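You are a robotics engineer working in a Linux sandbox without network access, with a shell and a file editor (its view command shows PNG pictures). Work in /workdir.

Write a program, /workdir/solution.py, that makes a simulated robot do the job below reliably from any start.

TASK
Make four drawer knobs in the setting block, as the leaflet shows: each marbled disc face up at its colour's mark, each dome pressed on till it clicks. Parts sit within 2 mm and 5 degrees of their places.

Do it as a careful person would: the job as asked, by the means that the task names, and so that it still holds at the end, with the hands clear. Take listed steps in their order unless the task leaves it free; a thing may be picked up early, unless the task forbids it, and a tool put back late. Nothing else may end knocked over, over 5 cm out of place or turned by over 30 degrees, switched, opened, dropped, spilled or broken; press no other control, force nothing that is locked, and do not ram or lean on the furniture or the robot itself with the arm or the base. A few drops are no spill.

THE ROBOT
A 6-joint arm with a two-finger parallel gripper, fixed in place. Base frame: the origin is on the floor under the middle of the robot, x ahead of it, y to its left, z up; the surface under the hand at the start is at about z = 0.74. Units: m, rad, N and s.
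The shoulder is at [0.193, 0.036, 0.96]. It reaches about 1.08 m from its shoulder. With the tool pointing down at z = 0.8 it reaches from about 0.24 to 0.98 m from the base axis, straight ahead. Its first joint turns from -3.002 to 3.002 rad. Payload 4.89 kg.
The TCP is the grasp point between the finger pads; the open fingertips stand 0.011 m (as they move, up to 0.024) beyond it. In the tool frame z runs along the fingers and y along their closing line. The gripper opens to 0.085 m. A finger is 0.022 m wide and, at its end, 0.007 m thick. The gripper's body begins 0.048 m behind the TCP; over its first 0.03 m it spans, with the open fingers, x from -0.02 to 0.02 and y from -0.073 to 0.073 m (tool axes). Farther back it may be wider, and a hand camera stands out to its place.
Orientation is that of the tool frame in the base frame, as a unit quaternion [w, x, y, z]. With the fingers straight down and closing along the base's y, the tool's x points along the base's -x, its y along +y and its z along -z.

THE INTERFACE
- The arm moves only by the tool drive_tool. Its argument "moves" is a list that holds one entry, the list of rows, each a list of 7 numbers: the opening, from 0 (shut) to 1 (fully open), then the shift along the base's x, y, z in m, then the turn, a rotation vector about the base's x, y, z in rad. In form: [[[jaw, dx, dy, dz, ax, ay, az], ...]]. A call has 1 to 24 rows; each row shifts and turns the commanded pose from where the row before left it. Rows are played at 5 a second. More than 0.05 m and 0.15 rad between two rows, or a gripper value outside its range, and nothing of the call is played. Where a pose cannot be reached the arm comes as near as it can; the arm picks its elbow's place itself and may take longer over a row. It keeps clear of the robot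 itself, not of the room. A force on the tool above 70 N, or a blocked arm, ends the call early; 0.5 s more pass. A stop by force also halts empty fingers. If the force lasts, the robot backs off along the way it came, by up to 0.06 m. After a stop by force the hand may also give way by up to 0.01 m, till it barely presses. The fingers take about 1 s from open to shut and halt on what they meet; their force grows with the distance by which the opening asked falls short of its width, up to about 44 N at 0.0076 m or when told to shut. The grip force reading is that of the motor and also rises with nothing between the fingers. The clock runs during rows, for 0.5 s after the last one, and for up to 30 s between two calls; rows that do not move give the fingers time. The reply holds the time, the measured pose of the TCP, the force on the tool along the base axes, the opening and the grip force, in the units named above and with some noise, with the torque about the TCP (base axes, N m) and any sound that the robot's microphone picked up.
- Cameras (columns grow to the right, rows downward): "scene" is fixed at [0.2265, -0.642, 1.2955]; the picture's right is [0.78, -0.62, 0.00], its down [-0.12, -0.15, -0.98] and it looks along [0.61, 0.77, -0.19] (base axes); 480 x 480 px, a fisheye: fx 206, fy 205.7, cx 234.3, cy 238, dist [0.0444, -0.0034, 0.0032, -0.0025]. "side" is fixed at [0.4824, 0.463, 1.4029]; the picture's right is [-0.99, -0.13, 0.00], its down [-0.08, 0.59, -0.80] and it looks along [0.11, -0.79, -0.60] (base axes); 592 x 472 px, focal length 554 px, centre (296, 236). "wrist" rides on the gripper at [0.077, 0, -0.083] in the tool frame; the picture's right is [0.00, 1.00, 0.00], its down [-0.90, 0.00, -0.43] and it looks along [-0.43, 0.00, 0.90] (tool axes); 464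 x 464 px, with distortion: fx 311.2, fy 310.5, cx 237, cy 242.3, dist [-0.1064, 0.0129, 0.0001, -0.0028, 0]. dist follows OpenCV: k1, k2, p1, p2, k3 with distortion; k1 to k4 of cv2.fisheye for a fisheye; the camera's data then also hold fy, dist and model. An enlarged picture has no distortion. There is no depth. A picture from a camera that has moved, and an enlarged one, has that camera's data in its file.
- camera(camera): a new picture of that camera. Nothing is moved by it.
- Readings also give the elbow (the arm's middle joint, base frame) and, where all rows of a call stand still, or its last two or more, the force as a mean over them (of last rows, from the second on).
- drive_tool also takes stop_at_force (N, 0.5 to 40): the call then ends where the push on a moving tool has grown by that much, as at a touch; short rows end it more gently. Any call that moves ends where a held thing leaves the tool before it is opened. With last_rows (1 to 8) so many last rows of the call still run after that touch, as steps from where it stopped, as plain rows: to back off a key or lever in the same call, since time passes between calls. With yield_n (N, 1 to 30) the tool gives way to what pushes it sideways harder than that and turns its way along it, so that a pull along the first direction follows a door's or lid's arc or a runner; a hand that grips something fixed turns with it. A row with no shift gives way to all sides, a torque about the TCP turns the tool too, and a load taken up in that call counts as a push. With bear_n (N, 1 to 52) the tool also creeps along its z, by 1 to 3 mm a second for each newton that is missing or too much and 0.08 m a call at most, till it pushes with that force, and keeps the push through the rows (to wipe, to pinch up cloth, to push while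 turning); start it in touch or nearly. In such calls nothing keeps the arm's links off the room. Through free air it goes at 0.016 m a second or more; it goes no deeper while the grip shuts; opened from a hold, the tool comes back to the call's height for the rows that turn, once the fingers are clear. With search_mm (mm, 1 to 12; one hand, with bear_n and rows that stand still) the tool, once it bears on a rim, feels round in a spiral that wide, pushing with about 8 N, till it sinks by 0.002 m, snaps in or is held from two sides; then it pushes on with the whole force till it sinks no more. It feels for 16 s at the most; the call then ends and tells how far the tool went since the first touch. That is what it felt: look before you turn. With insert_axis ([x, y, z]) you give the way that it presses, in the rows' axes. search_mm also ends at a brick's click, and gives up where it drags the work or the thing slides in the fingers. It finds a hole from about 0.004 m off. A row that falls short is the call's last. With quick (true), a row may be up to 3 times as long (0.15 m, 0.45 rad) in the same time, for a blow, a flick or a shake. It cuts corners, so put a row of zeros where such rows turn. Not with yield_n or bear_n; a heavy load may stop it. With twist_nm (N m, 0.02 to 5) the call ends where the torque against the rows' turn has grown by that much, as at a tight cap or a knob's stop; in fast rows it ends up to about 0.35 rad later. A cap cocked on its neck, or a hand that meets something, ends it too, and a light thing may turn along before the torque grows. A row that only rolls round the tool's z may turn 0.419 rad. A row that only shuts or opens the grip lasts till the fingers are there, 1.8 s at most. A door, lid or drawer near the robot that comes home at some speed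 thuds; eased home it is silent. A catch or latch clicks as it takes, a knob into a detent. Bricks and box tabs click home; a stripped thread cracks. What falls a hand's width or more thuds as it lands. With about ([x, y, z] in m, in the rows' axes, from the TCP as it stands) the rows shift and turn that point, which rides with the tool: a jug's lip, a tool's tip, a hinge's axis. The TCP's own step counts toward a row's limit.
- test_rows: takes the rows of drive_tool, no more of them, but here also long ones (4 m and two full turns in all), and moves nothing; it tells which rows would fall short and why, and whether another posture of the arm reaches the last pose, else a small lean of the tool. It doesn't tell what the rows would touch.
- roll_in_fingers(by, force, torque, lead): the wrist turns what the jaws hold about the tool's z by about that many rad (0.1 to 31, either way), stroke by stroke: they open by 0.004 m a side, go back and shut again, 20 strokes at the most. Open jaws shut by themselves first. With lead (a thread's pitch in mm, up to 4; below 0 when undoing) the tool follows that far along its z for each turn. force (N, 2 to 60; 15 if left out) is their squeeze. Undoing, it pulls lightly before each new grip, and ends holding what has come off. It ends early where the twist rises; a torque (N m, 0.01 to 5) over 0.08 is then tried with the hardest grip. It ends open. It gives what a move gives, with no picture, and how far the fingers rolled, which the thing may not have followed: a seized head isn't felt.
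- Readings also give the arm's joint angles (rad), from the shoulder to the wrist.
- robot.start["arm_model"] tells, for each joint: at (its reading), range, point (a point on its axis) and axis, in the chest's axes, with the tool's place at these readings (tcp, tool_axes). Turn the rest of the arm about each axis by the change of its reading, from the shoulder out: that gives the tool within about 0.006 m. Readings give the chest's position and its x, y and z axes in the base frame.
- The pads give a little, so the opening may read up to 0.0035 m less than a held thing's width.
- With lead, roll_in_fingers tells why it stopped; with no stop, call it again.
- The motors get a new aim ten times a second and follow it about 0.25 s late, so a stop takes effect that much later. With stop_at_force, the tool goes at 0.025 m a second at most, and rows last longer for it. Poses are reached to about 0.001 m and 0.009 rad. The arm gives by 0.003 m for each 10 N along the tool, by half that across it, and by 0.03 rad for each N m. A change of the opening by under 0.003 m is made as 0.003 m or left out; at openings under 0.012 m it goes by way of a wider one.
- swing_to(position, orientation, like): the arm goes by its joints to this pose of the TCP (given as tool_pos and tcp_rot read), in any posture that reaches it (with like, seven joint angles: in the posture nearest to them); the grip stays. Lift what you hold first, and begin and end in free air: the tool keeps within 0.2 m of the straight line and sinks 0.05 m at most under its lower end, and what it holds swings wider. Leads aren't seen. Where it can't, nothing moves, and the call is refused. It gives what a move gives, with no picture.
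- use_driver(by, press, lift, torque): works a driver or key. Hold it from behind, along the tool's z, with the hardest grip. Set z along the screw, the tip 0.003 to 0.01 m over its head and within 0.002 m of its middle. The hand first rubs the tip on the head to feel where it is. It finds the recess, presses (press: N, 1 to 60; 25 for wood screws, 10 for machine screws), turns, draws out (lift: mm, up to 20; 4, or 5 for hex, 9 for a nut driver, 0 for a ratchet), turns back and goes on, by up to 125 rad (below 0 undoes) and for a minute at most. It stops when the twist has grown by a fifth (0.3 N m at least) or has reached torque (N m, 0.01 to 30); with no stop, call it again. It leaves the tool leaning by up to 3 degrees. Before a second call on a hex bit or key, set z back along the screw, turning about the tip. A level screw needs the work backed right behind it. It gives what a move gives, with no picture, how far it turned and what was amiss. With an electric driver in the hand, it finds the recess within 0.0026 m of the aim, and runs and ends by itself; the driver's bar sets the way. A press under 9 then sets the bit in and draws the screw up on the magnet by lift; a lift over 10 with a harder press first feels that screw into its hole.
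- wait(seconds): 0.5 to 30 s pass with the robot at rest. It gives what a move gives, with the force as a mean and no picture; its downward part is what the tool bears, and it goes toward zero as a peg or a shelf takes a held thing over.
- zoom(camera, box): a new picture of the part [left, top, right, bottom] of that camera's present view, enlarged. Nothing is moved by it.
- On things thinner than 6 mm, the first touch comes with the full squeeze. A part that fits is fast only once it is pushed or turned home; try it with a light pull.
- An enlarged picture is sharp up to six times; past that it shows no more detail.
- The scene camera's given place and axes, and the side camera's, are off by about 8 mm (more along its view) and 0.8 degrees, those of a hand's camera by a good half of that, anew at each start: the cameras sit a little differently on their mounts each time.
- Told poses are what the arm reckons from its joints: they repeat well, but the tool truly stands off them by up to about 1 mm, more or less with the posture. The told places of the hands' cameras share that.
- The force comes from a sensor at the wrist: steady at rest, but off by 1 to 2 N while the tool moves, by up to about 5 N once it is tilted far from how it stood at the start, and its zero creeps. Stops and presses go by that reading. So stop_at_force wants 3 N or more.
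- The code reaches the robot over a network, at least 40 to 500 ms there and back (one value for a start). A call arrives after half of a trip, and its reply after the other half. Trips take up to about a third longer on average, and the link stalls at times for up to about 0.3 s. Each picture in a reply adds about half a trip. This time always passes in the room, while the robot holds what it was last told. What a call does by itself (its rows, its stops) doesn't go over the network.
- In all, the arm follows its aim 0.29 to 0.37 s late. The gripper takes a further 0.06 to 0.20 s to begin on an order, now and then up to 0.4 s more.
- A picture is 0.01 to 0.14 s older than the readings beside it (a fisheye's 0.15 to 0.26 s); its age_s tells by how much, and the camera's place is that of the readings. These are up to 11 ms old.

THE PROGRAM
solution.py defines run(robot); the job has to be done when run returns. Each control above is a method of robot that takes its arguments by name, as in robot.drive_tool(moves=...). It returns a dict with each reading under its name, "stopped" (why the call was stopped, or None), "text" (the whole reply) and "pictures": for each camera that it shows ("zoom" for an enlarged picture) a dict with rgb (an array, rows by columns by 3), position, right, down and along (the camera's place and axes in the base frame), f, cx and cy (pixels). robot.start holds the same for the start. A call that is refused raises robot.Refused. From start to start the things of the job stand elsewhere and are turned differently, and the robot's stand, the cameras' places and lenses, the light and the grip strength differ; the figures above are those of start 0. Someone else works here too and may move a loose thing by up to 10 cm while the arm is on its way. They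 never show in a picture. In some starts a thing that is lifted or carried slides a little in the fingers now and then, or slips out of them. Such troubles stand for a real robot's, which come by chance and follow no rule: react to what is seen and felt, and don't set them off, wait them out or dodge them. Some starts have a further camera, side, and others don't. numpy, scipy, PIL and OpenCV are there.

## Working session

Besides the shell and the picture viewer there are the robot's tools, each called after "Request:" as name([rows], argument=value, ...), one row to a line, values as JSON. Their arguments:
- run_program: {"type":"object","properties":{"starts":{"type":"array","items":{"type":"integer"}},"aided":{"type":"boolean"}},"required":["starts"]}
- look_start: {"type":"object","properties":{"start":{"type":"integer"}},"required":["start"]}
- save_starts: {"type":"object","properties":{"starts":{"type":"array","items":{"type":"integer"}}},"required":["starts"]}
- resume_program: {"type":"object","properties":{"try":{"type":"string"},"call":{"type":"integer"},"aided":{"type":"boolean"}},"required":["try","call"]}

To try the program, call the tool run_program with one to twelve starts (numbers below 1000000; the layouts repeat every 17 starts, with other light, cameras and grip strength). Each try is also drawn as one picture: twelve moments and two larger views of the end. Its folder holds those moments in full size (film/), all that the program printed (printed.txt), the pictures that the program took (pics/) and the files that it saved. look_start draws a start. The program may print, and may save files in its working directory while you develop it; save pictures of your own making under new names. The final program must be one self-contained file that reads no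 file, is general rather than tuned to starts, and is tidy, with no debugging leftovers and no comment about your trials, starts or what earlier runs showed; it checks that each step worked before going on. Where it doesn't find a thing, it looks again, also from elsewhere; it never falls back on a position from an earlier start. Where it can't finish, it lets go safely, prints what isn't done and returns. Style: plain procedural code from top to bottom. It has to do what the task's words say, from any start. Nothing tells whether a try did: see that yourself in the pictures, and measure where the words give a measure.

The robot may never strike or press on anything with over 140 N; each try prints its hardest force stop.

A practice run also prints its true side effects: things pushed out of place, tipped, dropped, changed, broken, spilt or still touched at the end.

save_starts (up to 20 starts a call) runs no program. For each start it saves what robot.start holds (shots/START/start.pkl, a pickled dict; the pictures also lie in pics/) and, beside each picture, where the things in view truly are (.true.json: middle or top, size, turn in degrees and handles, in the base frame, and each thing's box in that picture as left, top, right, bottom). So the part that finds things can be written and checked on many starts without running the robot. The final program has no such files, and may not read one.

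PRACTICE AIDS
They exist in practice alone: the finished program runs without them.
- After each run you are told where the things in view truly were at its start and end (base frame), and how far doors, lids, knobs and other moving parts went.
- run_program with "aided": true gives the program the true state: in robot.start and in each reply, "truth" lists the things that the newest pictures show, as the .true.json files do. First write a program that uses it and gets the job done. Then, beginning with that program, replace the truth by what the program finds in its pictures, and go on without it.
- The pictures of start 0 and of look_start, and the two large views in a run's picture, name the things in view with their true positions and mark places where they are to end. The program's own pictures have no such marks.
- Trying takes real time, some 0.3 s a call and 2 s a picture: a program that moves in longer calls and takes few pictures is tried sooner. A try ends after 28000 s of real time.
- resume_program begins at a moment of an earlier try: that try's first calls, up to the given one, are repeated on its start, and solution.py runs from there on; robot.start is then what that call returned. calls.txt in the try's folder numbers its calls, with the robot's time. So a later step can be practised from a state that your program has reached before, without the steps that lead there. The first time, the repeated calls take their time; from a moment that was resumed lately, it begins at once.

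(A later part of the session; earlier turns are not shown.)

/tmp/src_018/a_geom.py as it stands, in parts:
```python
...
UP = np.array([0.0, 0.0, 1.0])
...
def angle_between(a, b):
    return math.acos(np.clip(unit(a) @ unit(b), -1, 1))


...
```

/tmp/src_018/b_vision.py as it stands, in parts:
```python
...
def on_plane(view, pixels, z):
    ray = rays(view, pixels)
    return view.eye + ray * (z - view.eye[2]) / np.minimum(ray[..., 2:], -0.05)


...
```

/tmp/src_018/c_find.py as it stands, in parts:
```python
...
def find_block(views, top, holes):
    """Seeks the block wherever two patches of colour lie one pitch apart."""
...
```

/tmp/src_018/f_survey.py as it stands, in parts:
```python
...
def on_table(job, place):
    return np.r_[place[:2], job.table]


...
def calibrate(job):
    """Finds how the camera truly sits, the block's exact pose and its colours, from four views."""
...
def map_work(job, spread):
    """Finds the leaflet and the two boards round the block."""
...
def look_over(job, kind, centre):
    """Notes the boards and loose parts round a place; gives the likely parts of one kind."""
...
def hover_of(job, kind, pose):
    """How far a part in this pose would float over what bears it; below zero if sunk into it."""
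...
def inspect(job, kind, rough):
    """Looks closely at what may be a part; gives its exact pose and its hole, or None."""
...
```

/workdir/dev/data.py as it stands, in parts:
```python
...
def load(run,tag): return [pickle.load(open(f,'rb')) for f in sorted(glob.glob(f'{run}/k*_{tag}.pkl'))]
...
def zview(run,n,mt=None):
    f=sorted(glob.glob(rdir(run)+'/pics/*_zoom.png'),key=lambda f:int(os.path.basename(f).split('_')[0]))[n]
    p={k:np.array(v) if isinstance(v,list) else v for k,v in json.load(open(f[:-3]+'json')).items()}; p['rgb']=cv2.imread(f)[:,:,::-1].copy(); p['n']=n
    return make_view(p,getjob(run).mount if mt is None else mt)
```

```bash
cd /workdir && ls runs/018_start103/pics | head -6; cat dev/show.py; cat dev/hooks.py; python - <<'E'
import json,glob,numpy as np
calls=[l.split() for l in open('runs/018_start103/calls.txt')]
z=[c for c in calls if c[3]=='zoom']
fs=sorted(glob.glob('runs/018_start103/pics/*zoom*.json'))
print(len(z),len(fs))
for i,(c,f) in enumerate(zip(z,fs)):
    if 70<i<190:
        d=json.load(open(f)); p=np.array(d['position']); a=np.array(d['along']); q=p+a*(0.76-p[2])/a[2]
        print(i+1,c[0],c[1],f.split('/')[-1],p.round(3),q[:2].round(3),round(d['f']))
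E
```

```text
000_scene.json
000_scene.png
000_side.json
000_side.png
000_wrist.json
000_wrist.png
exec(open('/workdir/dev/data.py').read())
# show.py ncol size run n n n [run n n]
ims=[]
for a in sys.argv[3:]:
    if '_' in a: r=a
    else: ims.append(label(zview(r,int(a),np.zeros(6)).rgb,r.split('start')[-1]+':'+a))
sheet(ims,int(sys.argv[1]),int(sys.argv[2]))


# ================================================================ DEV HOOKS
import time as _time, pickle as _pickle, traceback as _tb
np.set_printoptions(precision=1, suppress=True, linewidth=200)
_CAP = 1100
_L = open('log.txt', 'w'); _S = dict(calls=0, pics=0, job=None, truth=[], depth=0)
def _log(*a):
    print('c%d' % _S['calls'], ' ' * _S['depth'], *a, file=_L, flush=True)
def _mm(v): return str(np.round(np.asarray(v, float) * 1000, 1).tolist())
def _ps(p): return 'None' if p is None else _mm(p[:3]) + (' tilt %.1f dir %.0f' % (np.degrees(angle_between(p[3:], UP)), np.degrees(math.atan2(p[4], p[3]))) if len(p) == 6 else ' yaw %.1f' % np.degrees(p[3]) if len(p) == 4 else '')
def _tr(p, kind):
    T = [t for t in _S['truth'] if t['name'].endswith(kind)]
    if not T or p is None: return ''
    t = min(T, key=lambda t: np.linalg.norm(np.array(t['centre']) - p[:3])); return ' TRUTH err %s tilt %s' % (_mm(p[:3] - t['centre']), t['tilt'])
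def _ax(job, a):
    q = polar_pose(job, job.position, a); return 'turn %.0f lean %s' % (np.degrees(q[3]), np.degrees(q[4:6]).round(0))
class _Robot:
    def __init__(s, r): s.r = r; s.start = r.start; s.Refused = r.Refused
    def __getattr__(s, n):
        def f(**k):
            if _S['calls'] > _CAP: raise SystemError('cap')
            r = getattr(s.r, n)(**k); _S['calls'] += 1
            if n == 'zoom': _S['truth'] = r.get('truth') or []; r['pictures']['zoom']['n'] = _S['pics']; _S['pics'] += 1
            if n == 'test_rows' and 'short' in r['text']: _log('TEST', r['text'][:170])
            if n == 'drive_tool' and (r['stopped'] or 'heard' in r or 'stop_at_force' in k or 'reach' in r['text']):
                _log('drv', _mm(r['tool_pos']), r.get('mean force', r['contact_force']), 'gap', r['finger_gap'], (r['stopped'] or '').replace('the force on the tool changed by as much as was asked; the commanded pose now lies on the row\'s line, as far along as the tool got', 'touch')[:150], r.get('heard', ''))
            if n == 'drive_tool' and ('bear_n' in k or 'out of reach' in r['text']):
                _log('TEXT', _mm(r['tool_pos']), r['contact_force'], [x[:260] for x in r['text'].split('\n') if x.split(':')[0] not in ('time', 'tool_pos', 'tcp_rot', 'contact_force', 'mean force', 'moment', 'finger_gap', 'gripper_force', 'joint angles', 'elbow', 'chest position', 'chest axes') and 'joints allow' not in x])
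            return r
        return f
def _wrap(name, after=None, before=None):
    f = globals()[name]
    def g(*a, **k):
        if before: _log(name + '>', before(*a, **k))
        _S['depth'] += 1; t = _time.process_time()
        try: r = f(*a, **k)
        except Setback as e:
            if not hasattr(e, 'seen'): e.seen = 1; _log('SETBACK in', name, e)
            raise
        finally: _S['depth'] -= 1
        if after and (msg := after(r, *a, **k)) is not False: _log(name, msg, '%.1fs' % (_time.process_time() - t))
        return r
    globals()[name] = g
def _dump(job, tag):
    _pickle.dump({k: v for k, v in vars(job).items() if k != 'robot'}, open('job%04d_%s.pkl' % (_S['calls'], tag), 'wb')); return ''
_wrap('fit_level', lambda r, v, *a: '%s %s %.2f' % ([x.picture['n'] for x in v], _ps(r[0]), r[1]))
_wrap('fit_part', lambda r, v, kind, *a, **k: '%s %s %s %.2f' % ([x.picture['n'] for x in v], kind, _ps(r[0]), r[1]) + (_tr(r[0], kind) + ' hover %.1f' % (1000 * hover_of(_S['job'], kind, r[0])) if r[0][2] > .5 else ''))
_wrap('spot_parts', lambda r, v, kind, *a: '%s %s ' % ([x.picture['n'] for x in v], kind) + ' | '.join('%.0f,%.0f,%.0f t%.0f %.2f' % (*p[:3] * 1000, np.degrees(angle_between(p[3:], UP)), s) for p, s in r[:7]))
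_wrap('face_of', lambda r, v, *a: len(v) == 1 and '%s %.2f marb %.2f' % (max(r[0], key=r[0].get), max(r[0].values()), r[1]))
_wrap('calibrate', lambda r, job: _dump(job, 'cal') + _mm(job.mount) + _ps(job.block) + str(job.colours))
_wrap('map_work', lambda r, job, *a: str({k: _ps(v) for k, v in job.boards.items()}) + _ps(job.leaflet))
_wrap('seek_block'); _wrap('look_over', lambda r, *a: ' | '.join('%.0f,%.0f,%.0f' % tuple(p[:3] * 1000) for p in r), lambda job, kind, c: kind + _mm(c)); _wrap('find_block_again', lambda r, job: _ps(job.block))
_wrap('inspect', lambda r, *a: r and (_ps(r.pose), r.hole))
_wrap('reach_for', lambda r, job, part: '%s %s grip %s seatable %s' % (_mm(r[0]), _ax(job, r[1]), _ps(job.grip), r[2]), lambda job, part: _dump(job, 'reach') + repr(part.pose.round(5).tolist()))
_wrap('pick_up', lambda r, job, part: 'gap %s' % job.reading['finger_gap'])
_wrap('look_at_grip', lambda r, job, *a: '%s %s' % (r, _ax(job, job.axes)) + _tr(np.r_[job.position + job.axes @ job.grip[:3]], job.held) + ' est tilt %.1f' % np.degrees(angle_between(job.axes @ job.grip[3:], UP)))
_wrap('put_down', lambda r, job: _ps(r) + _ax(job, job.axes), lambda job: _dump(job, 'put'))
_wrap('shows_bare_table', lambda r, v, s: '%s %s' % (r, _mm(s)))
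_wrap('lower_into', lambda r, job, e, a, d, *x: '%s got %.1f of %.1f off %s' % (r, (e - job.position)[2] * 1000, d * 1000, _mm((job.position - e)[:2])))
_wrap('trim', lambda r, job, p, **k: 'off %s aim %s' % (_mm(job.position - p), _mm(job.aim - p)))
_wrap('touch', lambda r, *a: '%.1f' % (r * 1000))
_wrap('set_gap', lambda r, job, g: g == 0 and job.reading['finger_gap'] > 0.001 and 'gap %s z %.1f F %s' % (job.reading['finger_gap'], job.position[2] * 1000, job.force))
_wrap('sweep_rim', lambda *a: 'done')
for _n in ('feel_top', 'look_into', 'hold_over', 'seat', 'press_dome', 'check_disc', 'travel', 'views_round', 'free_hand'): _wrap(_n)
_wrap('fit_one', lambda r, job, kind: 'DONE %s t=%s' % (job.done[-1], job.reading['time']), lambda job, kind: kind + _dump(job, 'fit'))
_new_job = new_job
def new_job(robot):
    _S['job'] = _new_job(robot); return _S['job']
_run = run
def run(robot):
    try:
        if _RESUME: _resume(_Robot(robot))
        else: _run(_Robot(robot))
    except SystemError: print('CAPPED')
    except Exception:
        _log(_tb.format_exc()); raise

_RESUME = None
def _resume(robot):
    job = _S['job'] = SimpleNamespace(**{**dict(spot=None, clicked=False, setbacks=0, falls=[]), **_pickle.loads(_RESUME)}, robot=robot)
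    job.clicked = set()
    note_reading(job, robot.start if 'tool_pos' in robot.start else robot.wait(seconds=0.5))
    _scenario(job)
530 530
72 346 583.3 1147_zoom.json [ 0.365 -0.34   0.961] [ 0.46 -0.34] 1080
73 360 608.8 1150_zoom.json [ 0.356 -0.226  0.9  ] [ 0.482 -0.321] 1090
74 361 609.9 1153_zoom.json [ 0.169 -0.452  1.055] [ 0.307 -0.626] 402
75 375 628.8 1156_zoom.json [ 0.309 -0.426  1.055] [ 0.244 -0.637] 403
76 384 647.1 1160_zoom.json [ 0.315 -0.514  0.93 ] [ 0.29 -0.59] 1088
77 387 651.3 1163_zoom.json [ 0.203 -0.521  0.93 ] [ 0.24  -0.594] 1090
78 390 656.7 1166_zoom.json [ 0.344 -0.61   0.937] [ 0.316 -0.69 ] 1080
79 393 661.0 1169_zoom.json [ 0.23  -0.617  0.937] [ 0.269 -0.692] 1081
80 396 665.6 1172_zoom.json [ 0.293 -0.408  0.937] [ 0.268 -0.488] 1080
81 399 670.4 1175_zoom.json [ 0.162 -0.431  0.937] [ 0.214 -0.497] 1088
82 414 695.2 1178_zoom.json [ 0.44  -0.317  1.055] [ 0.661 -0.289] 403
83 417 699.5 1181_zoom.json [ 0.53  -0.159  1.055] [ 0.619 -0.361] 401
84 420 704.4 1184_zoom.json [ 0.468 -0.202  0.963] [ 0.495 -0.295] 1080
85 423 708.8 1187_zoom.json [ 0.363 -0.34   0.962] [ 0.461 -0.34 ] 1082
86 426 713.4 1190_zoom.json [ 0.357 -0.226  0.899] [ 0.482 -0.321] 1090
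87 429 717.9 1193_zoom.json [ 0.632 -0.424  1.055] [ 0.851 -0.396] 403
88 444 744.5 1196_zoom.json [ 0.721 -0.267  1.056] [ 0.814 -0.469] 401
89 445 745.5 1199_zoom.json [ 0.563 -0.175  1.054] [ 0.763 -0.073] 401
90 456 777.0 1202_zoom.json [0.593 0.004 1.055] [ 0.748 -0.155] 403
91 457 778.0 1205_zoom.json [ 0.136 -0.396  1.055] [ 0.32 -0.27] 402
92 468 809.8 1209_zoom.json [ 0.391 -0.232  1.055] [ 0.204 -0.347] 403
93 469 810.8 1212_zoom.json [ 0.413 -0.376  1.055] [ 0.637 -0.375] 402
94 478 841.5 1215_zoom.json [ 0.521 -0.229  1.055] [ 0.587 -0.442] 401
95 479 842.0 1219_zoom.json [ 0.469 -0.201  0.962] [ 0.494 -0.293] 1088
96 490 862.4 1222_zoom.json [ 0.362 -0.339  0.962] [ 0.459 -0.339] 1088
97 493 866.7 1225_zoom.json [ 0.358 -0.225  0.9  ] [ 0.484 -0.321] 1090
98 496 871.4 1229_zoom.json [ 0.357 -0.34   1.056] [ 0.577 -0.34 ] 404
99 499 875.7 1232_zoom.json [ 0.467 -0.195  1.055] [ 0.529 -0.409] 401
100 502 880.6 1235_zoom.json [ 0.47  -0.202  0.961] [ 0.496 -0.294] 1081
101 505 885.5 1238_zoom.json [ 0.364 -0.34   0.96 ] [ 0.46 -0.34] 1081
102 514 901.2 1241_zoom.json [ 0.357 -0.226  0.9  ] [ 0.482 -0.32 ] 1082
103 524 922.6 1244_zoom.json [ 0.238 -0.441  1.055] [ 0.446 -0.52 ] 403
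104 527 926.9 1247_zoom.json [ 0.391 -0.343  1.055] [ 0.376 -0.564] 402
105 530 931.2 124_zoom.json [ 0.506 -0.263  0.918] [ 0.564 -0.312] 860
106 533 935.7 1250_zoom.json [ 0.328 -0.309  0.927] [ 0.316 -0.388] 1081
107 542 951.4 1253_zoom.json [ 0.175 -0.392  0.927] [ 0.248 -0.424] 1089
108 552 972.7 1256_zoom.json [ 0.37  -0.247  0.937] [ 0.373 -0.331] 1089
109 555 977.1 1259_zoom.json [ 0.235 -0.355  0.937] [ 0.317 -0.376] 1090
110 558 981.9 125_zoom.json [ 0.506 -0.263  0.918] [ 0.564 -0.312] 1039
111 561 986.8 1262_zoom.json [ 0.249 -0.239  0.879] [ 0.331 -0.345] 1132
112 574 1009.1 1265_zoom.json [ 0.352 -0.481  1.055] [ 0.569 -0.526] 402
113 575 1010.1 1268_zoom.json [ 0.491 -0.363  1.055] [ 0.504 -0.583] 403
114 583 1022.4 1271_zoom.json [ 0.264 -0.347  1.054] [ 0.486 -0.385] 401
115 602 1063.2 1274_zoom.json [ 0.396 -0.223  1.055] [ 0.423 -0.441] 403
116 605 1067.4 1277_zoom.json [ 0.491 -0.232  0.939] [ 0.513 -0.315] 1082
117 608 1072.9 1281_zoom.json [ 0.383 -0.368  0.94 ] [ 0.468 -0.371] 1087
118 611 1077.2 1284_zoom.json [ 0.375 -0.253  0.88 ] [ 0.481 -0.338] 1091
119 614 1081.4 1287_zoom.json [ 0.443 -0.587  1.054] [ 0.66  -0.634] 401
120 617 1086.9 1290_zoom.json [ 0.581 -0.468  1.055] [ 0.598 -0.69 ] 402
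121 623 1099.0 1293_zoom.json [ 0.487 -0.353  0.929] [ 0.493 -0.432] 1080
122 634 1123.2 1296_zoom.json [ 0.357 -0.467  0.928] [ 0.436 -0.483] 1081
123 637 1127.6 1299_zoom.json [ 0.37  -0.35   0.879] [ 0.46  -0.452] 1164
124 640 1131.8 1302_zoom.json [ 0.457 -0.392  0.932] [ 0.457 -0.473] 1080
125 643 1136.8 1305_zoom.json [ 0.318 -0.494  0.932] [ 0.397 -0.518] 1080
126 652 1152.2 1308_zoom.json [ 0.455 -0.42   1.055] [ 0.676 -0.424] 403
127 662 1174.1 1311_zoom.json [ 0.566 -0.276  1.055] [ 0.625 -0.488] 403
128 665 1178.4 1314_zoom.json [ 0.468 -0.201  0.962] [ 0.495 -0.295] 1081
129 668 1183.3 1317_zoom.json [ 0.363 -0.34   0.962] [ 0.459 -0.34 ] 1090
130 671 1188.1 1320_zoom.json [ 0.358 -0.225  0.898] [ 0.482 -0.319] 1085
131 686 1214.1 1324_zoom.json [ 0.358 -0.34   1.056] [ 0.579 -0.341] 404
132 689 1218.5 1327_zoom.json [ 0.468 -0.195  1.055] [ 0.53  -0.409] 402
133 692 1224.3 1330_zoom.json [ 0.47  -0.203  0.961] [ 0.496 -0.295] 1080
134 695 1228.6 1333_zoom.json [ 0.364 -0.341  0.961] [ 0.461 -0.341] 1089
135 698 1233.7 1336_zoom.json [ 0.357 -0.226  0.898] [ 0.482 -0.321] 1090
136 701 1237.9 1340_zoom.json [ 0.358 -0.34   1.055] [ 0.579 -0.342] 403
137 704 1242.2 1343_zoom.json [ 0.468 -0.196  1.055] [ 0.53  -0.407] 403
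138 707 1247.5 1346_zoom.json [ 0.47  -0.202  0.962] [ 0.497 -0.295] 1082
139 722 1273.1 1350_zoom.json [ 0.365 -0.341  0.962] [ 0.461 -0.341] 1082
140 725 1277.5 1353_zoom.json [ 0.358 -0.225  0.899] [ 0.482 -0.319] 1076
141 728 1282.6 1356_zoom.json [ 0.238 -0.442  1.054] [ 0.448 -0.519] 401
142 731 1286.9 1359_zoom.json [ 0.39  -0.343  1.055] [ 0.378 -0.564] 403
143 734 1291.2 1362_zoom.json [ 0.352 -0.48   1.055] [ 0.568 -0.53 ] 403
144 737 1296.4 1365_zoom.json [ 0.49  -0.362  1.055] [ 0.506 -0.582] 403
145 750 1320.0 1368_zoom.json [ 0.264 -0.347  1.055] [ 0.483 -0.386] 401
146 751 1320.9 1371_zoom.json [ 0.396 -0.223  1.055] [ 0.423 -0.443] 402
147 759 1333.2 1374_zoom.json [ 0.443 -0.586  1.055] [ 0.658 -0.635] 403
148 777 1371.2 1377_zoom.json [ 0.581 -0.468  1.055] [ 0.597 -0.689] 403
149 780 1375.5 1380_zoom.json [ 0.463 -0.381  0.929] [ 0.465 -0.462] 1082
150 783 1380.8 1383_zoom.json [ 0.327 -0.487  0.929] [ 0.404 -0.509] 1080
151 786 1385.0 1386_zoom.json [ 0.346 -0.365  0.88 ] [ 0.43  -0.471] 1123
152 789 1389.7 1389_zoom.json [ 0.492 -0.344  0.924] [ 0.5   -0.422] 1081
153 792 1394.7 138_zoom.json [ 0.525 -0.279  0.975] [ 0.602 -0.344] 1188
154 802 1415.0 1392_zoom.json [ 0.364 -0.461  0.924] [ 0.441 -0.476] 1089
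155 803 1416.0 1395_zoom.json [ 0.375 -0.343  0.879] [ 0.466 -0.442] 1144
156 811 1428.5 1398_zoom.json [ 0.455 -0.419  1.055] [ 0.674 -0.425] 403
157 829 1465.8 1401_zoom.json [ 0.566 -0.276  1.054] [ 0.627 -0.488] 401
158 832 1470.2 1404_zoom.json [ 0.487 -0.23   0.946] [ 0.511 -0.316] 1090
159 835 1476.7 1407_zoom.json [ 0.38  -0.366  0.946] [ 0.469 -0.369] 1082
160 838 1481.0 1410_zoom.json [ 0.469 -0.203  0.961] [ 0.495 -0.294] 1081
161 841 1487.3 1413_zoom.json [ 0.364 -0.34   0.96 ] [ 0.46 -0.34] 1082
162 844 1491.6 1416_zoom.json [ 0.356 -0.226  0.901] [ 0.483 -0.322] 1082
163 847 1496.0 1419_zoom.json [ 0.256 -0.541  1.055] [ 0.457 -0.633] 403
164 850 1500.3 1423_zoom.json [ 0.414 -0.454  1.055] [ 0.385 -0.674] 402
165 853 1504.8 1426_zoom.json [ 0.342 -0.615  0.934] [ 0.315 -0.693] 1081
166 857 1515.5 1429_zoom.json [ 0.231 -0.622  0.934] [ 0.267 -0.696] 1090
167 860 1519.8 1432_zoom.json [ 0.322 -0.441  0.927] [ 0.301 -0.518] 1081
168 863 1524.5 1435_zoom.json [ 0.191 -0.469  0.927] [ 0.241 -0.53 ] 1081
169 866 1529.0 1438_zoom.json [ 0.294 -0.406  0.93 ] [ 0.269 -0.482] 1088
170 869 1534.3 143_zoom.json [ 0.659 -0.166  1.055] [ 0.851 -0.054] 403
171 872 1538.6 1441_zoom.json [ 0.162 -0.428  0.93 ] [ 0.211 -0.492] 1081
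172 875 1543.1 1444_zoom.json [ 0.28  -0.328  1.055] [ 0.453 -0.188] 403
173 878 1548.3 1447_zoom.json [ 0.422 -0.083  1.055] [ 0.389 -0.302] 401
174 881 1552.6 1450_zoom.json [ 0.448 -0.24   1.055] [ 0.662 -0.176] 402
175 884 1557.4 1453_zoom.json [ 0.512 -0.069  1.055] [ 0.634 -0.255] 402
176 887 1561.8 1456_zoom.json [ 0.21  -0.381  1.055] [ 0.366 -0.222] 401
177 890 1566.0 1460_zoom.json [ 0.431 -0.171  1.055] [ 0.268 -0.319] 403
178 893 1570.9 1463_zoom.json [ 0.372 -0.122  0.927] [ 0.306 -0.164] 1079
179 896 1575.2 1467_zoom.json [ 0.165 -0.318  0.926] [ 0.212 -0.252] 1089
180 899 1581.2 146_zoom.json [0.68  0.014 1.055] [ 0.841 -0.139] 401
181 902 1585.5 1470_zoom.json [ 0.245 -0.184  0.969] [ 0.315 -0.253] 937
182 905 1590.2 1473_zoom.json [ 0.364 -0.292  1.055] [ 0.587 -0.27 ] 401
183 908 1594.5 1476_zoom.json [ 0.459 -0.136  1.055] [ 0.542 -0.342] 402
184 911 1598.9 1479_zoom.json [ 0.174 -0.405  1.055] [ 0.375 -0.498] 403
185 914 1603.6 1482_zoom.json [ 0.335 -0.32   1.055] [ 0.302 -0.538] 402
186 917 1608.1 1485_zoom.json [ 0.352 -0.264  0.936] [ 0.351 -0.348] 1080
187 920 1612.7 1488_zoom.json [ 0.212 -0.364  0.937] [ 0.292 -0.389] 1081
188 923 1618.2 1491_zoom.json [ 0.235 -0.257  0.879] [ 0.311 -0.369] 1146
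189 926 1622.5 1495_zoom.json [ 0.201 -0.396  0.936] [ 0.16  -0.469] 1088
190 929 1627.7 1498_zoom.json [ 0.067 -0.392  0.936] [ 0.104 -0.467] 1090
```

```bash
cd /workdir && grep -n "def zview" -A8 dev/data.py; cat > dev/zl.py <<'E'
import json,glob,sys,numpy as np
r,a,b=sys.argv[1],int(sys.argv[2]),int(sys.argv[3])
calls=[l.split() for l in open(f'runs/{r}/calls.txt')]
z=[c for c in calls if c[3]=='zoom']
fs=sorted(glob.glob(f'runs/{r}/pics/*zoom*.json'),key=lambda f:int(f.split('/')[-1].split('_')[0]))
for i,(c,f) in enumerate(zip(z,fs)):
    if a<=i<b:
        d=json.load(open(f)); p=np.array(d['position']); al=np.array(d['along']); q=p+al*(0.76-p[2])/al[2]
        print(f"{i} c{c[0]} {float(c[1]):.0f}s z{p[2]:.2f} {q[0]:.2f},{q[1]:.2f} f{round(d['f'])}",end=' | ')
E
python dev/zl.py 018_start103 70 175
```

```text
37:def zview(run,n,mt=None):
38-    f=sorted(glob.glob(rdir(run)+'/pics/*_zoom.png'),key=lambda f:int(os.path.basename(f).split('_')[0]))[n]
39-    p={k:np.array(v) if isinstance(v,list) else v for k,v in json.load(open(f[:-3]+'json')).items()}; p['rgb']=cv2.imread(f)[:,:,::-1].copy(); p['n']=n
40-    return make_view(p,getjob(run).mount if mt is None else mt)
70 c343 577s z0.93 0.78,-0.04 f1081 | 71 c346 583s z0.91 0.82,-0.00 f980 | 72 c360 609s z0.92 0.57,-0.31 f832 | 73 c361 610s z0.92 0.57,-0.31 f920 | 74 c375 629s z0.97 0.60,-0.34 f1188 | 75 c384 647s z1.06 0.44,-0.52 f403 | 76 c387 651s z1.05 0.38,-0.56 f403 | 77 c390 657s z0.94 0.40,-0.37 f1081 | 78 c393 661s z0.94 0.34,-0.41 f1087 | 79 c396 666s z0.88 0.37,-0.38 f1101 | 80 c399 670s z0.92 0.40,-0.43 f980 | 81 c414 695s z1.06 0.48,-0.39 f402 | 82 c417 700s z1.06 0.42,-0.44 f403 | 83 c420 704s z0.93 0.41,-0.29 f1089 | 84 c423 709s z0.93 0.35,-0.35 f1081 | 85 c426 713s z0.88 0.38,-0.32 f1142 | 86 c429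 718s z0.87 0.43,-0.38 f928 | 87 c444 744s z0.93 0.68,-0.26 f838 | 88 c445 746s z0.93 0.68,-0.26 f968 | 89 c456 777s z0.92 0.68,-0.26 f838 | 90 c457 778s z0.92 0.68,-0.26 f968 | 91 c468 810s z0.93 0.68,-0.26 f838 | 92 c469 811s z0.93 0.68,-0.26 f966 | 93 c478 842s z1.00 0.59,-0.21 f1073 | 94 c479 842s z1.00 0.59,-0.21 f838 | 95 c490 862s z1.05 0.58,-0.16 f401 | 96 c493 867s z1.05 0.55,-0.24 f402 | 97 c496 871s z0.93 0.48,-0.12 f1081 | 98 c499 876s z0.92 0.45,-0.20 f1082 | 99 c502 881s z0.88 0.47,-0.14 f1164 | 100 c505 886s z0.85 0.56,-0.21 f887 | 101 c514 901s z0.80 0.48,-0.15 f855 | 102 c524 923s z0.93 0.48,-0.12 f1081 | 103 c527 927s z0.93 0.45,-0.19 f1082 | 104 c530 931s z0.97 0.59,-0.21 f930 | 105 c533 936s z0.86 0.55,-0.21 f901 | 106 c542 951s z0.81 0.48,-0.15 f850 | 107 c552 973s z0.92 0.48,-0.12 f1082 | 108 c555 977s z0.92 0.45,-0.19 f1089 | 109 c558 982s z0.88 0.47,-0.14 f1164 | 110 c561 987s z0.91 0.51,-0.17 f1039 | 111 c574 1009s z0.93 0.68,-0.26 f838 | 112 c575 1010s z0.93 0.68,-0.26 f966 | 113 c583 1022s z0.97 0.72,-0.28 f1178 | 114 c602 1063s z1.06 0.45,-0.52 f404 | 115 c605 1067s z1.05 0.38,-0.56 f403 | 116 c608 1073s z0.92 0.47,-0.51 f1080 | 117 c611 1077s z0.92 0.40,-0.56 f1087 | 118 c614 1081s z0.88 0.43,-0.53 f1174 | 119 c617 1087s z0.85 0.48,-0.63 f887 | 120 c623 1099s z0.80 0.46,-0.54 f857 | 121 c634 1123s z0.93 0.48,-0.12 f1081 | 122 c637 1128s z0.93 0.45,-0.19 f1089 | 123 c640 1132s z0.97 0.60,-0.21 f922 | 124 c643 1137s z0.86 0.55,-0.21 f902 | 125 c652 1152s z0.81 0.48,-0.15 f842 | 126 c662 1174s z0.92 0.47,-0.12 f1080 | 127 c665 1178s z0.92 0.45,-0.19 f1082 | 128 c668 1183s z0.88 0.47,-0.14 f1165 | 129 c671 1188s z0.91 0.51,-0.18 f1034 | 130 c686 1214s z1.06 0.58,-0.31 f403 | 131 c689 1218s z1.06 0.54,-0.38 f403 | 132 c692 1224s z1.05 0.45,-0.52 f403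 | 133 c695 1229s z1.05 0.38,-0.56 f401 | 134 c698 1234s z0.92 0.40,-0.53 f1082 | 135 c701 1238s z0.92 0.33,-0.56 f1080 | 136 c704 1242s z0.88 0.36,-0.54 f1143 | 137 c707 1248s z0.94 0.38,-0.58 f1077 | 138 c722 1273s z1.05 0.57,-0.53 f402 | 139 c725 1278s z1.05 0.51,-0.58 f403 | 140 c728 1283s z0.92 0.46,-0.46 f1081 | 141 c731 1287s z0.92 0.40,-0.51 f1081 | 142 c734 1291s z0.88 0.43,-0.48 f1153 | 143 c737 1296s z0.93 0.46,-0.52 f1046 | 144 c750 1320s z0.92 0.63,-0.29 f834 | 145 c751 1321s z0.92 0.63,-0.29 f960 | 146 c759 1333s z0.98 0.66,-0.31 f1188 | 147 c777 1371s z1.05 0.45,-0.52 f403 | 148 c780 1376s z1.05 0.38,-0.56 f403 | 149 c783 1381s z0.93 0.30,-0.48 f1087 | 150 c786 1385s z0.93 0.23,-0.51 f1088 | 151 c789 1390s z0.88 0.26,-0.49 f1132 | 152 c792 1395s z0.91 0.28,-0.54 f988 | 153 c802 1415s z0.93 0.57,-0.31 f838 | 154 c803 1416s z0.93 0.57,-0.31 f966 | 155 c811 1428s z0.97 0.60,-0.34 f1178 | 156 c829 1466s z1.06 0.45,-0.52 f405 | 157 c832 1470s z1.06 0.38,-0.56 f404 | 158 c835 1477s z1.05 0.57,-0.53 f401 | 159 c838 1481s z1.05 0.50,-0.58 f403 | 160 c841 1487s z1.05 0.58,-0.31 f403 | 161 c844 1492s z1.06 0.54,-0.38 f403 | 162 c847 1496s z0.96 0.50,-0.29 f1081 | 163 c850 1500s z0.96 0.46,-0.34 f1080 | 164 c853 1505s z0.90 0.48,-0.32 f1090 | 165 c857 1516s z1.06 0.58,-0.34 f402 | 166 c860 1520s z1.05 0.53,-0.41 f401 | 167 c863 1524s z0.95 0.51,-0.32 f1081 | 168 c866 1529s z0.95 0.47,-0.38 f1079 | 169 c869 1534s z0.96 0.50,-0.30 f1089 | 170 c872 1539s z0.96 0.46,-0.34 f1081 | 171 c875 1543s z0.90 0.48,-0.32 f1082 | 172 c878 1548s z1.05 0.45,-0.52 f401 | 173 c881 1553s z1.06 0.38,-0.56 f403 | 174 c884 1557s z0.92 0.32,-0.38 f1087 | 
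```

```bash
cd /workdir && python dev/show.py 6 260 018_start103 80 81 83 84 85 86 87 88 89 90 91 92 94 95 97 99 100 101 102 105 106 107 110 111
```

```text
(no output)
```

View /workdir/my/m.png

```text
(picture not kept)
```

```bash
cd /workdir && python dev/show.py 5 310 018_start103 114 115 129 130 131 132 133 134 136 137 138 139 140 147 156
```

```text
(no output)
```

View /workdir/my/m.png

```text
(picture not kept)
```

```bash
cd /workdir && python dev/zl.py 018_start103 175 262; echo; echo; python dev/zl.py 018_start103 490 530
```

```text
175 c887 1562s z0.92 0.25,-0.42 f1089 | 176 c890 1566s z0.88 0.28,-0.41 f1221 | 177 c893 1571s z1.05 0.57,-0.53 f401 | 178 c896 1575s z1.05 0.51,-0.58 f402 | 179 c899 1581s z1.05 0.48,-0.38 f403 | 180 c902 1586s z1.05 0.42,-0.44 f401 | 181 c905 1590s z0.94 0.51,-0.31 f1080 | 182 c908 1594s z0.94 0.47,-0.37 f1090 | 183 c911 1599s z0.88 0.48,-0.34 f1081 | 184 c914 1604s z0.96 0.50,-0.30 f1081 | 185 c917 1608s z0.96 0.46,-0.34 f1088 | 186 c920 1613s z0.90 0.48,-0.32 f1082 | 187 c923 1618s z1.05 0.66,-0.64 f403 | 188 c926 1622s z1.05 0.60,-0.69 f402 | 189 c929 1628s z0.93 0.49,-0.44 f1082 | 190 c932 1632s z0.93 0.44,-0.48 f1088 | 191 c935 1636s z0.96 0.55,-0.56 f931 | 192 c938 1640s z0.94 0.46,-0.47 f1090 | 193 c941 1645s z0.94 0.41,-0.51 f1081 | 194 c944 1649s z0.97 0.52,-0.58 f924 | 195 c947 1654s z1.05 0.68,-0.42 f402 | 196 c950 1658s z1.05 0.63,-0.49 f402 | 197 c953 1664s z1.06 0.46,-0.63 f401 | 198 c956 1668s z1.06 0.39,-0.67 f403 | 199 c959 1674s z0.93 0.27,-0.49 f1082 | 200 c962 1678s z0.93 0.21,-0.50 f1090 | 201 c965 1682s z0.93 0.30,-0.52 f1081 | 202 c968 1686s z0.93 0.24,-0.53 f1079 | 203 c971 1692s z1.05 0.46,-0.19 f399 | 204 c974 1698s z1.06 0.39,-0.30 f403 | 205 c977 1705s z1.05 0.66,-0.18 f402 | 206 c980 1709s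 z1.05 0.63,-0.25 f403 | 207 c983 1714s z0.94 0.70,-0.13 f1090 | 208 c986 1718s z0.94 0.69,-0.20 f1080 | 209 c989 1725s z1.05 0.37,-0.22 f402 | 210 c993 1734s z1.05 0.27,-0.32 f402 | 211 c996 1738s z0.93 0.28,-0.20 f1087 | 212 c1000 1747s z0.93 0.19,-0.27 f1082 | 213 c1003 1753s z1.06 0.58,-0.27 f403 | 214 c1006 1757s z1.06 0.54,-0.34 f402 | 215 c1009 1763s z1.05 0.38,-0.50 f402 | 216 c1012 1768s z1.05 0.30,-0.54 f402 | 217 c1015 1773s z0.93 0.16,-0.47 f1081 | 218 c1018 1777s z0.93 0.10,-0.47 f1081 | 219 c1021 1781s z0.93 0.29,-0.50 f1089 | 220 c1024 1785s z0.93 0.23,-0.51 f1081 | 221 c1027 1790s z0.93 0.37,-0.33 f1088 | 222 c1030 1794s z0.93 0.31,-0.37 f1089 | 223 c1033 1799s z0.88 0.33,-0.35 f1154 | 224 c1036 1804s z1.05 0.52,-0.63 f403 | 225 c1039 1808s z1.05 0.45,-0.68 f403 | 226 c1042 1813s z0.93 0.33,-0.63 f1080 | 227 c1045 1817s z0.93 0.27,-0.65 f1088 | 228 c1048 1822s z0.93 0.42,-0.50 f1080 | 229 c1051 1826s z0.93 0.36,-0.54 f1081 | 230 c1054 1830s z0.88 0.39,-0.52 f1164 | 231 c1057 1835s z0.93 0.32,-0.53 f1081 | 232 c1060 1839s z0.93 0.26,-0.55 f1088 | 233 c1063 1844s z1.05 0.37,-0.40 f401 | 234 c1066 1848s z1.06 0.29,-0.45 f402 | 235 c1069 1855s z1.06 0.57,-0.43 f401 | 236 c1072 1859s z1.06 0.51,-0.49 f403 | 237 c1075 1864s z0.96 0.50,-0.29 f1082 | 238 c1078 1868s z0.96 0.46,-0.34 f1080 | 239 c1081 1873s z0.90 0.48,-0.32 f1090 | 240 c1084 1879s z1.06 0.31,-0.63 f402 | 241 c1087 1883s z1.05 0.24,-0.64 f403 | 242 c1090 1888s z0.93 0.29,-0.59 f1088 | 243 c1093 1892s z0.93 0.24,-0.59 f1090 | 244 c1096 1896s z0.94 0.32,-0.69 f1080 | 245 c1099 1900s z0.94 0.27,-0.69 f1081 | 246 c1102 1904s z0.94 0.27,-0.49 f1080 | 247 c1105 1908s z0.94 0.21,-0.50 f1088 | 248 c1108 1914s z1.06 0.66,-0.29 f403 | 249 c1111 1918s z1.06 0.62,-0.36 f401 | 250 c1114 1923s z0.96 0.49,-0.29 f1080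 | 251 c1117 1927s z0.96 0.46,-0.34 f1082 | 252 c1120 1932s z0.90 0.48,-0.32 f1090 | 253 c1123 1938s z1.05 0.85,-0.40 f403 | 254 c1126 1942s z1.06 0.81,-0.47 f401 | 255 c1129 1948s z1.05 0.76,-0.07 f401 | 256 c1132 1953s z1.06 0.75,-0.15 f403 | 257 c1135 1962s z1.06 0.32,-0.27 f402 | 258 c1139 1970s z1.06 0.20,-0.35 f403 | 259 c1142 1978s z1.05 0.64,-0.37 f402 | 260 c1145 1983s z1.05 0.59,-0.44 f401 | 261 c1148 1988s z0.96 0.49,-0.29 f1088 | 

490 c1847 3138s z0.94 0.26,-0.64 f1088 | 491 c1850 3143s z0.93 0.32,-0.69 f1081 | 492 c1853 3146s z0.93 0.27,-0.69 f1082 | 493 c1856 3151s z0.93 0.27,-0.49 f1081 | 494 c1859 3154s z0.92 0.21,-0.50 f1089 | 495 c1862 3160s z1.05 0.45,-0.19 f401 | 496 c1865 3166s z1.05 0.39,-0.30 f403 | 497 c1868 3173s z1.06 0.66,-0.18 f403 | 498 c1871 3178s z1.05 0.63,-0.26 f402 | 499 c1874 3182s z0.96 0.50,-0.29 f1081 | 500 c1877 3187s z0.96 0.46,-0.34 f1081 | 501 c1880 3191s z0.90 0.48,-0.32 f1082 | 502 c1883 3197s z1.05 0.37,-0.22 f402 | 503 c1887 3206s z1.05 0.27,-0.32 f401 | 504 c1890 3214s z1.06 0.58,-0.27 f403 | 505 c1893 3218s z1.05 0.54,-0.34 f401 | 506 c1896 3224s z1.05 0.38,-0.50 f402 | 507 c1899 3228s z1.06 0.30,-0.54 f403 | 508 c1902 3234s z0.94 0.16,-0.47 f1080 | 509 c1905 3238s z0.94 0.10,-0.47 f1081 | 510 c1908 3242s z0.93 0.29,-0.50 f1081 | 511 c1911 3246s z0.93 0.23,-0.52 f1090 | 512 c1914 3251s z1.06 0.52,-0.64 f401 | 513 c1917 3255s z1.06 0.45,-0.68 f401 | 514 c1920 3260s z0.94 0.32,-0.63 f1080 | 515 c1923 3264s z0.94 0.26,-0.64 f1089 | 516 c1926 3269s z0.94 0.43,-0.50 f1089 | 517 c1929 3273s z0.94 0.36,-0.54 f1090 | 518 c1932 3278s z0.98 0.47,-0.63 f929 | 519 c1935 3282s z0.93 0.46,-0.46 f1089 | 520 c1938 3286s z0.93 0.40,-0.50 f1089 | 521 c1941 3291s z0.88 0.43,-0.47 f1113 | 522 c1944 3296s z1.05 0.37,-0.40 f402 | 523 c1947 3301s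 z1.06 0.29,-0.44 f403 | 524 c1950 3307s z1.06 0.57,-0.43 f403 | 525 c1953 3311s z1.05 0.51,-0.49 f401 | 526 c1956 3316s z0.96 0.50,-0.29 f1082 | 527 c1959 3321s z0.96 0.46,-0.34 f1081 | 528 c1962 3325s z0.90 0.48,-0.32 f1086 | 529 c1967 3338s z1.03 0.64,-0.32 f423 | 
```

```bash
cd /workdir; sed -n 1,45p dev/data.py; python dev/zl.py 018_start103 0 16
```

```text
import pickle,glob,os,time
import json,sys
for _f in sorted(glob.glob('/workdir/src/[a-z]_*.py')): exec(compile(open(_f).read(),_f,'exec'))
np.set_printoptions(precision=2,suppress=True,linewidth=170)
def load(run,tag): return [pickle.load(open(f,'rb')) for f in sorted(glob.glob(f'{run}/k*_{tag}.pkl'))]
def truth(run): return pickle.load(open(f'{run}/T.pkl','rb'))
def tblock(T):
    tb=[t for t in T if 'setting block' in t['name']][0]; y=math.radians(tb['yaw'])
    return np.r_[np.array(tb['centre'])+[-0.007*math.sin(y),0.007*math.cos(y),0.016],y]
def mount(run):
    f=f'{run}/mount.npy'
    if not os.path.exists(f):
        x0=tblock(truth(run)); m=block_model(range(4)); V=[make_view(k['pic'],np.zeros(6)) for k in load(run,'cal')]; E=[]
        for v in V:
            seeds=np.array([np.r_[p,x0[3]] for z in (-.006,0,.006) for p in grid_round(x0[:3]+z*UP,.012,.003).reshape(-1,3)])
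            x=search([v],m,seeds,(.002,.002,.003,.02),(.002,.001),3)[0]; x=refine([v],m,x,(.002,.002,.002,.02)); E.append(nearest_edges(v,m,x,2))
        o=least_squares(lambda p:np.concatenate([edge_errors(make_view(v.picture,p[:6]),m,p[6:],e) for v,e in zip(V,E)]),np.r_[np.zeros(6),x0],loss='cauchy',f_scale=.4,x_scale=1e-3)
        print(run,o.x[:6]*1000,(o.x[6:]-x0)*1000,np.median(abs(o.fun)).round(3)); np.save(f,o.x[:6])
    return np.load(f)
def overlay(v,model,pose,col=(255,0,0),im=None):
    im=v.rgb.copy() if im is None else im
    px,n,l,_=picture_outline(v,model,pose[None])
    for q,w in zip(px[0],l[0]):
        if w>0 and abs(q).max()<2000: cv2.circle(im,tuple(np.round(q*8).astype(int).tolist()),8,col,-1,cv2.LINE_AA,3)
    return im
def label(im,s): cv2.putText(im,s,(3,16),0,.55,(255,0,0),2); return im
def sheet(ims,n,sz,out='/workdir/my/m.png'):
    ims=[cv2.resize(i,(sz,sz),interpolation=cv2.INTER_AREA) for i in ims]
    while len(ims)%n: ims.append(ims[0]*0)
    cv2.imwrite(out,np.vstack([np.hstack(ims[i:i+n]) for i in range(0,len(ims),n)])[:,:,::-1])
RUNS=[f'/workdir/runs/005_start{s}' for s in (1,3,5,6,7,8,10,11,12,13,14)]

def rdir(run): return run if '/' in run else '/workdir/runs/'+run
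def getjob(run,call=99999):
    fs=[f for f in sorted(glob.glob(rdir(run)+'/job*.pkl')) if int(os.path.basename(f)[3:7])<=call]
    return SimpleNamespace(**pickle.load(open(fs[-1],'rb')))
def zview(run,n,mt=None):
    f=sorted(glob.glob(rdir(run)+'/pics/*_zoom.png'),key=lambda f:int(os.path.basename(f).split('_')[0]))[n]
    p={k:np.array(v) if isinstance(v,list) else v for k,v in json.load(open(f[:-3]+'json')).items()}; p['rgb']=cv2.imread(f)[:,:,::-1].copy(); p['n']=n
    return make_view(p,getjob(run).mount if mt is None else mt)
0 c3 3s z1.18 0.46,-0.51 f269 | 1 c6 8s z0.96 0.62,-0.29 f319 | 2 c9 12s z0.98 0.60,-0.29 f378 | 3 c12 15s z0.91 0.64,-0.31 f349 | 4 c15 19s z0.96 0.61,-0.31 f320 | 5 c18 25s z1.14 0.63,-0.66 f269 | 6 c21 28s z1.14 0.82,-0.42 f269 | 7 c24 32s z1.14 0.91,-0.14 f269 | 8 c27 34s z1.17 0.73,-0.12 f269 | 9 c30 37s z1.17 0.65,-0.33 f269 | 10 c33 40s z1.17 0.51,-0.50 f269 | 11 c36 51s z1.06 0.85,-0.06 f403 | 12 c39 55s z1.05 0.84,-0.14 f401 | 13 c42 61s z0.94 0.76,-0.10 f1080 | 14 c45 66s z0.94 0.74,-0.17 f1081 | 15 c48 72s z0.92 0.80,-0.14 f1002 | 
```

```bash
cd /workdir && cat > dev/off103.py <<'E'
exec(open('/workdir/dev/data.py').read())
R='018_start103'
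job=SimpleNamespace(mount=np.zeros(6),table=.74,block=None,done=[],boards={},leaflet=None,loose=[],failures=[],opening=1.0,shoulder=np.array([.193,.036,.96]))
Q=[]
def views_round(job,place,reach,st): return [zview(R,Q.pop(0),job.mount) for _ in st]
def wide_view(job): return zview(R,Q.pop(0),job.mount)
def travel(*a): return True
job.block,_=find_block([zview(R,0,job.mount)],.772,range(4))
Q[:]=range(1,11); calibrate(job); map_work(job,.4)
job.done=[(k,h) for k in ('blank','disc') for h in range(4)]
def ps(p): return '%s tilt %.0f'%((p[:3]*1000).round(1),np.degrees(angle_between(p[3:],UP)))
_fp=fit_part
def fit_part(v,k,*a,**kw):
    r=_fp(v,k,*a,**kw); print('    fit',len(v),ps(r[0]),'%.2f hover %.1f'%(r[1],1000*hover_of(job,k,r[0]))); return r
if __name__=='__main__':
    Q[:]=[75,76]; look_over(job,'dome',on_table(job,job.boards['domes']))
    def centre(n):
        v=zview(R,n,job.mount); return on_plane(v,np.array([231.5,231.5]),job.table)
    for ov,ins in ((81,83),(160,162),(235,237),(248,250),(497,499),(524,526)):
        if ov>100: job.done=[(k,h) for k in ('blank','disc') for h in range(4)]+[('dome',h) for h in (1,2,3)]
        Q[:]=[ov,ov+1]; job.loose=[]; L=look_over(job,'dome',centre(ov)); print(ov,centre(ov).round(3),[ps(p) for p in L[:3]])
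        if L:
            Q[:]=[ins,ins+1,ins+2]; r=inspect(job,'dome',L[0]); print('  ->',r and ps(r.pose))
E
python dev/off103.py
```

```text
81 [ 0.4  -0.38  0.74] ['[ 415.8 -355.5  756.4] tilt 5', '[ 464.8 -574.5  756. ] tilt 2']
    fit 2 [ 416.9 -356.2  751.5] tilt 155 0.86 hover -0.4
    fit 3 [ 416.9 -356.3  751.4] tilt 155 0.87 hover -0.5
    fit 3 [ 415.7 -354.9  755.4] tilt 25 0.87 hover 0.7
  -> [ 416.9 -356.3  751.9] tilt 155
160 [ 0.5  -0.32  0.74] ['[ 509.  -341.9  790. ] tilt 24']
    fit 2 [ 508.9 -341.2  790.1] tilt 34 0.60 hover -17.1
    fit 3 [ 509.  -341.2  792.2] tilt 25 0.66 hover -13.4
    fit 3 [ 507.9 -340.3  786.1] tilt 148 0.47 hover -17.7
  -> [ 509.  -341.2  792.2] tilt 25
235 [ 0.48 -0.42  0.74] ['[ 511.  -340.2  787.1] tilt 21', '[ 525.8 -372.3  768.2] tilt 112']
    fit 2 [ 508.7 -341.2  789.9] tilt 34 0.53 hover -17.4
    fit 3 [ 508.8 -341.   792.3] tilt 25 0.66 hover -13.4
    fit 3 [ 508.2 -340.   785.8] tilt 149 0.43 hover -17.8
  -> [ 508.8 -341.   792.3] tilt 25
248 [ 0.58 -0.31  0.74] []
497 [ 0.58 -0.21  0.74] []
524 [ 0.48 -0.42  0.74] []
```

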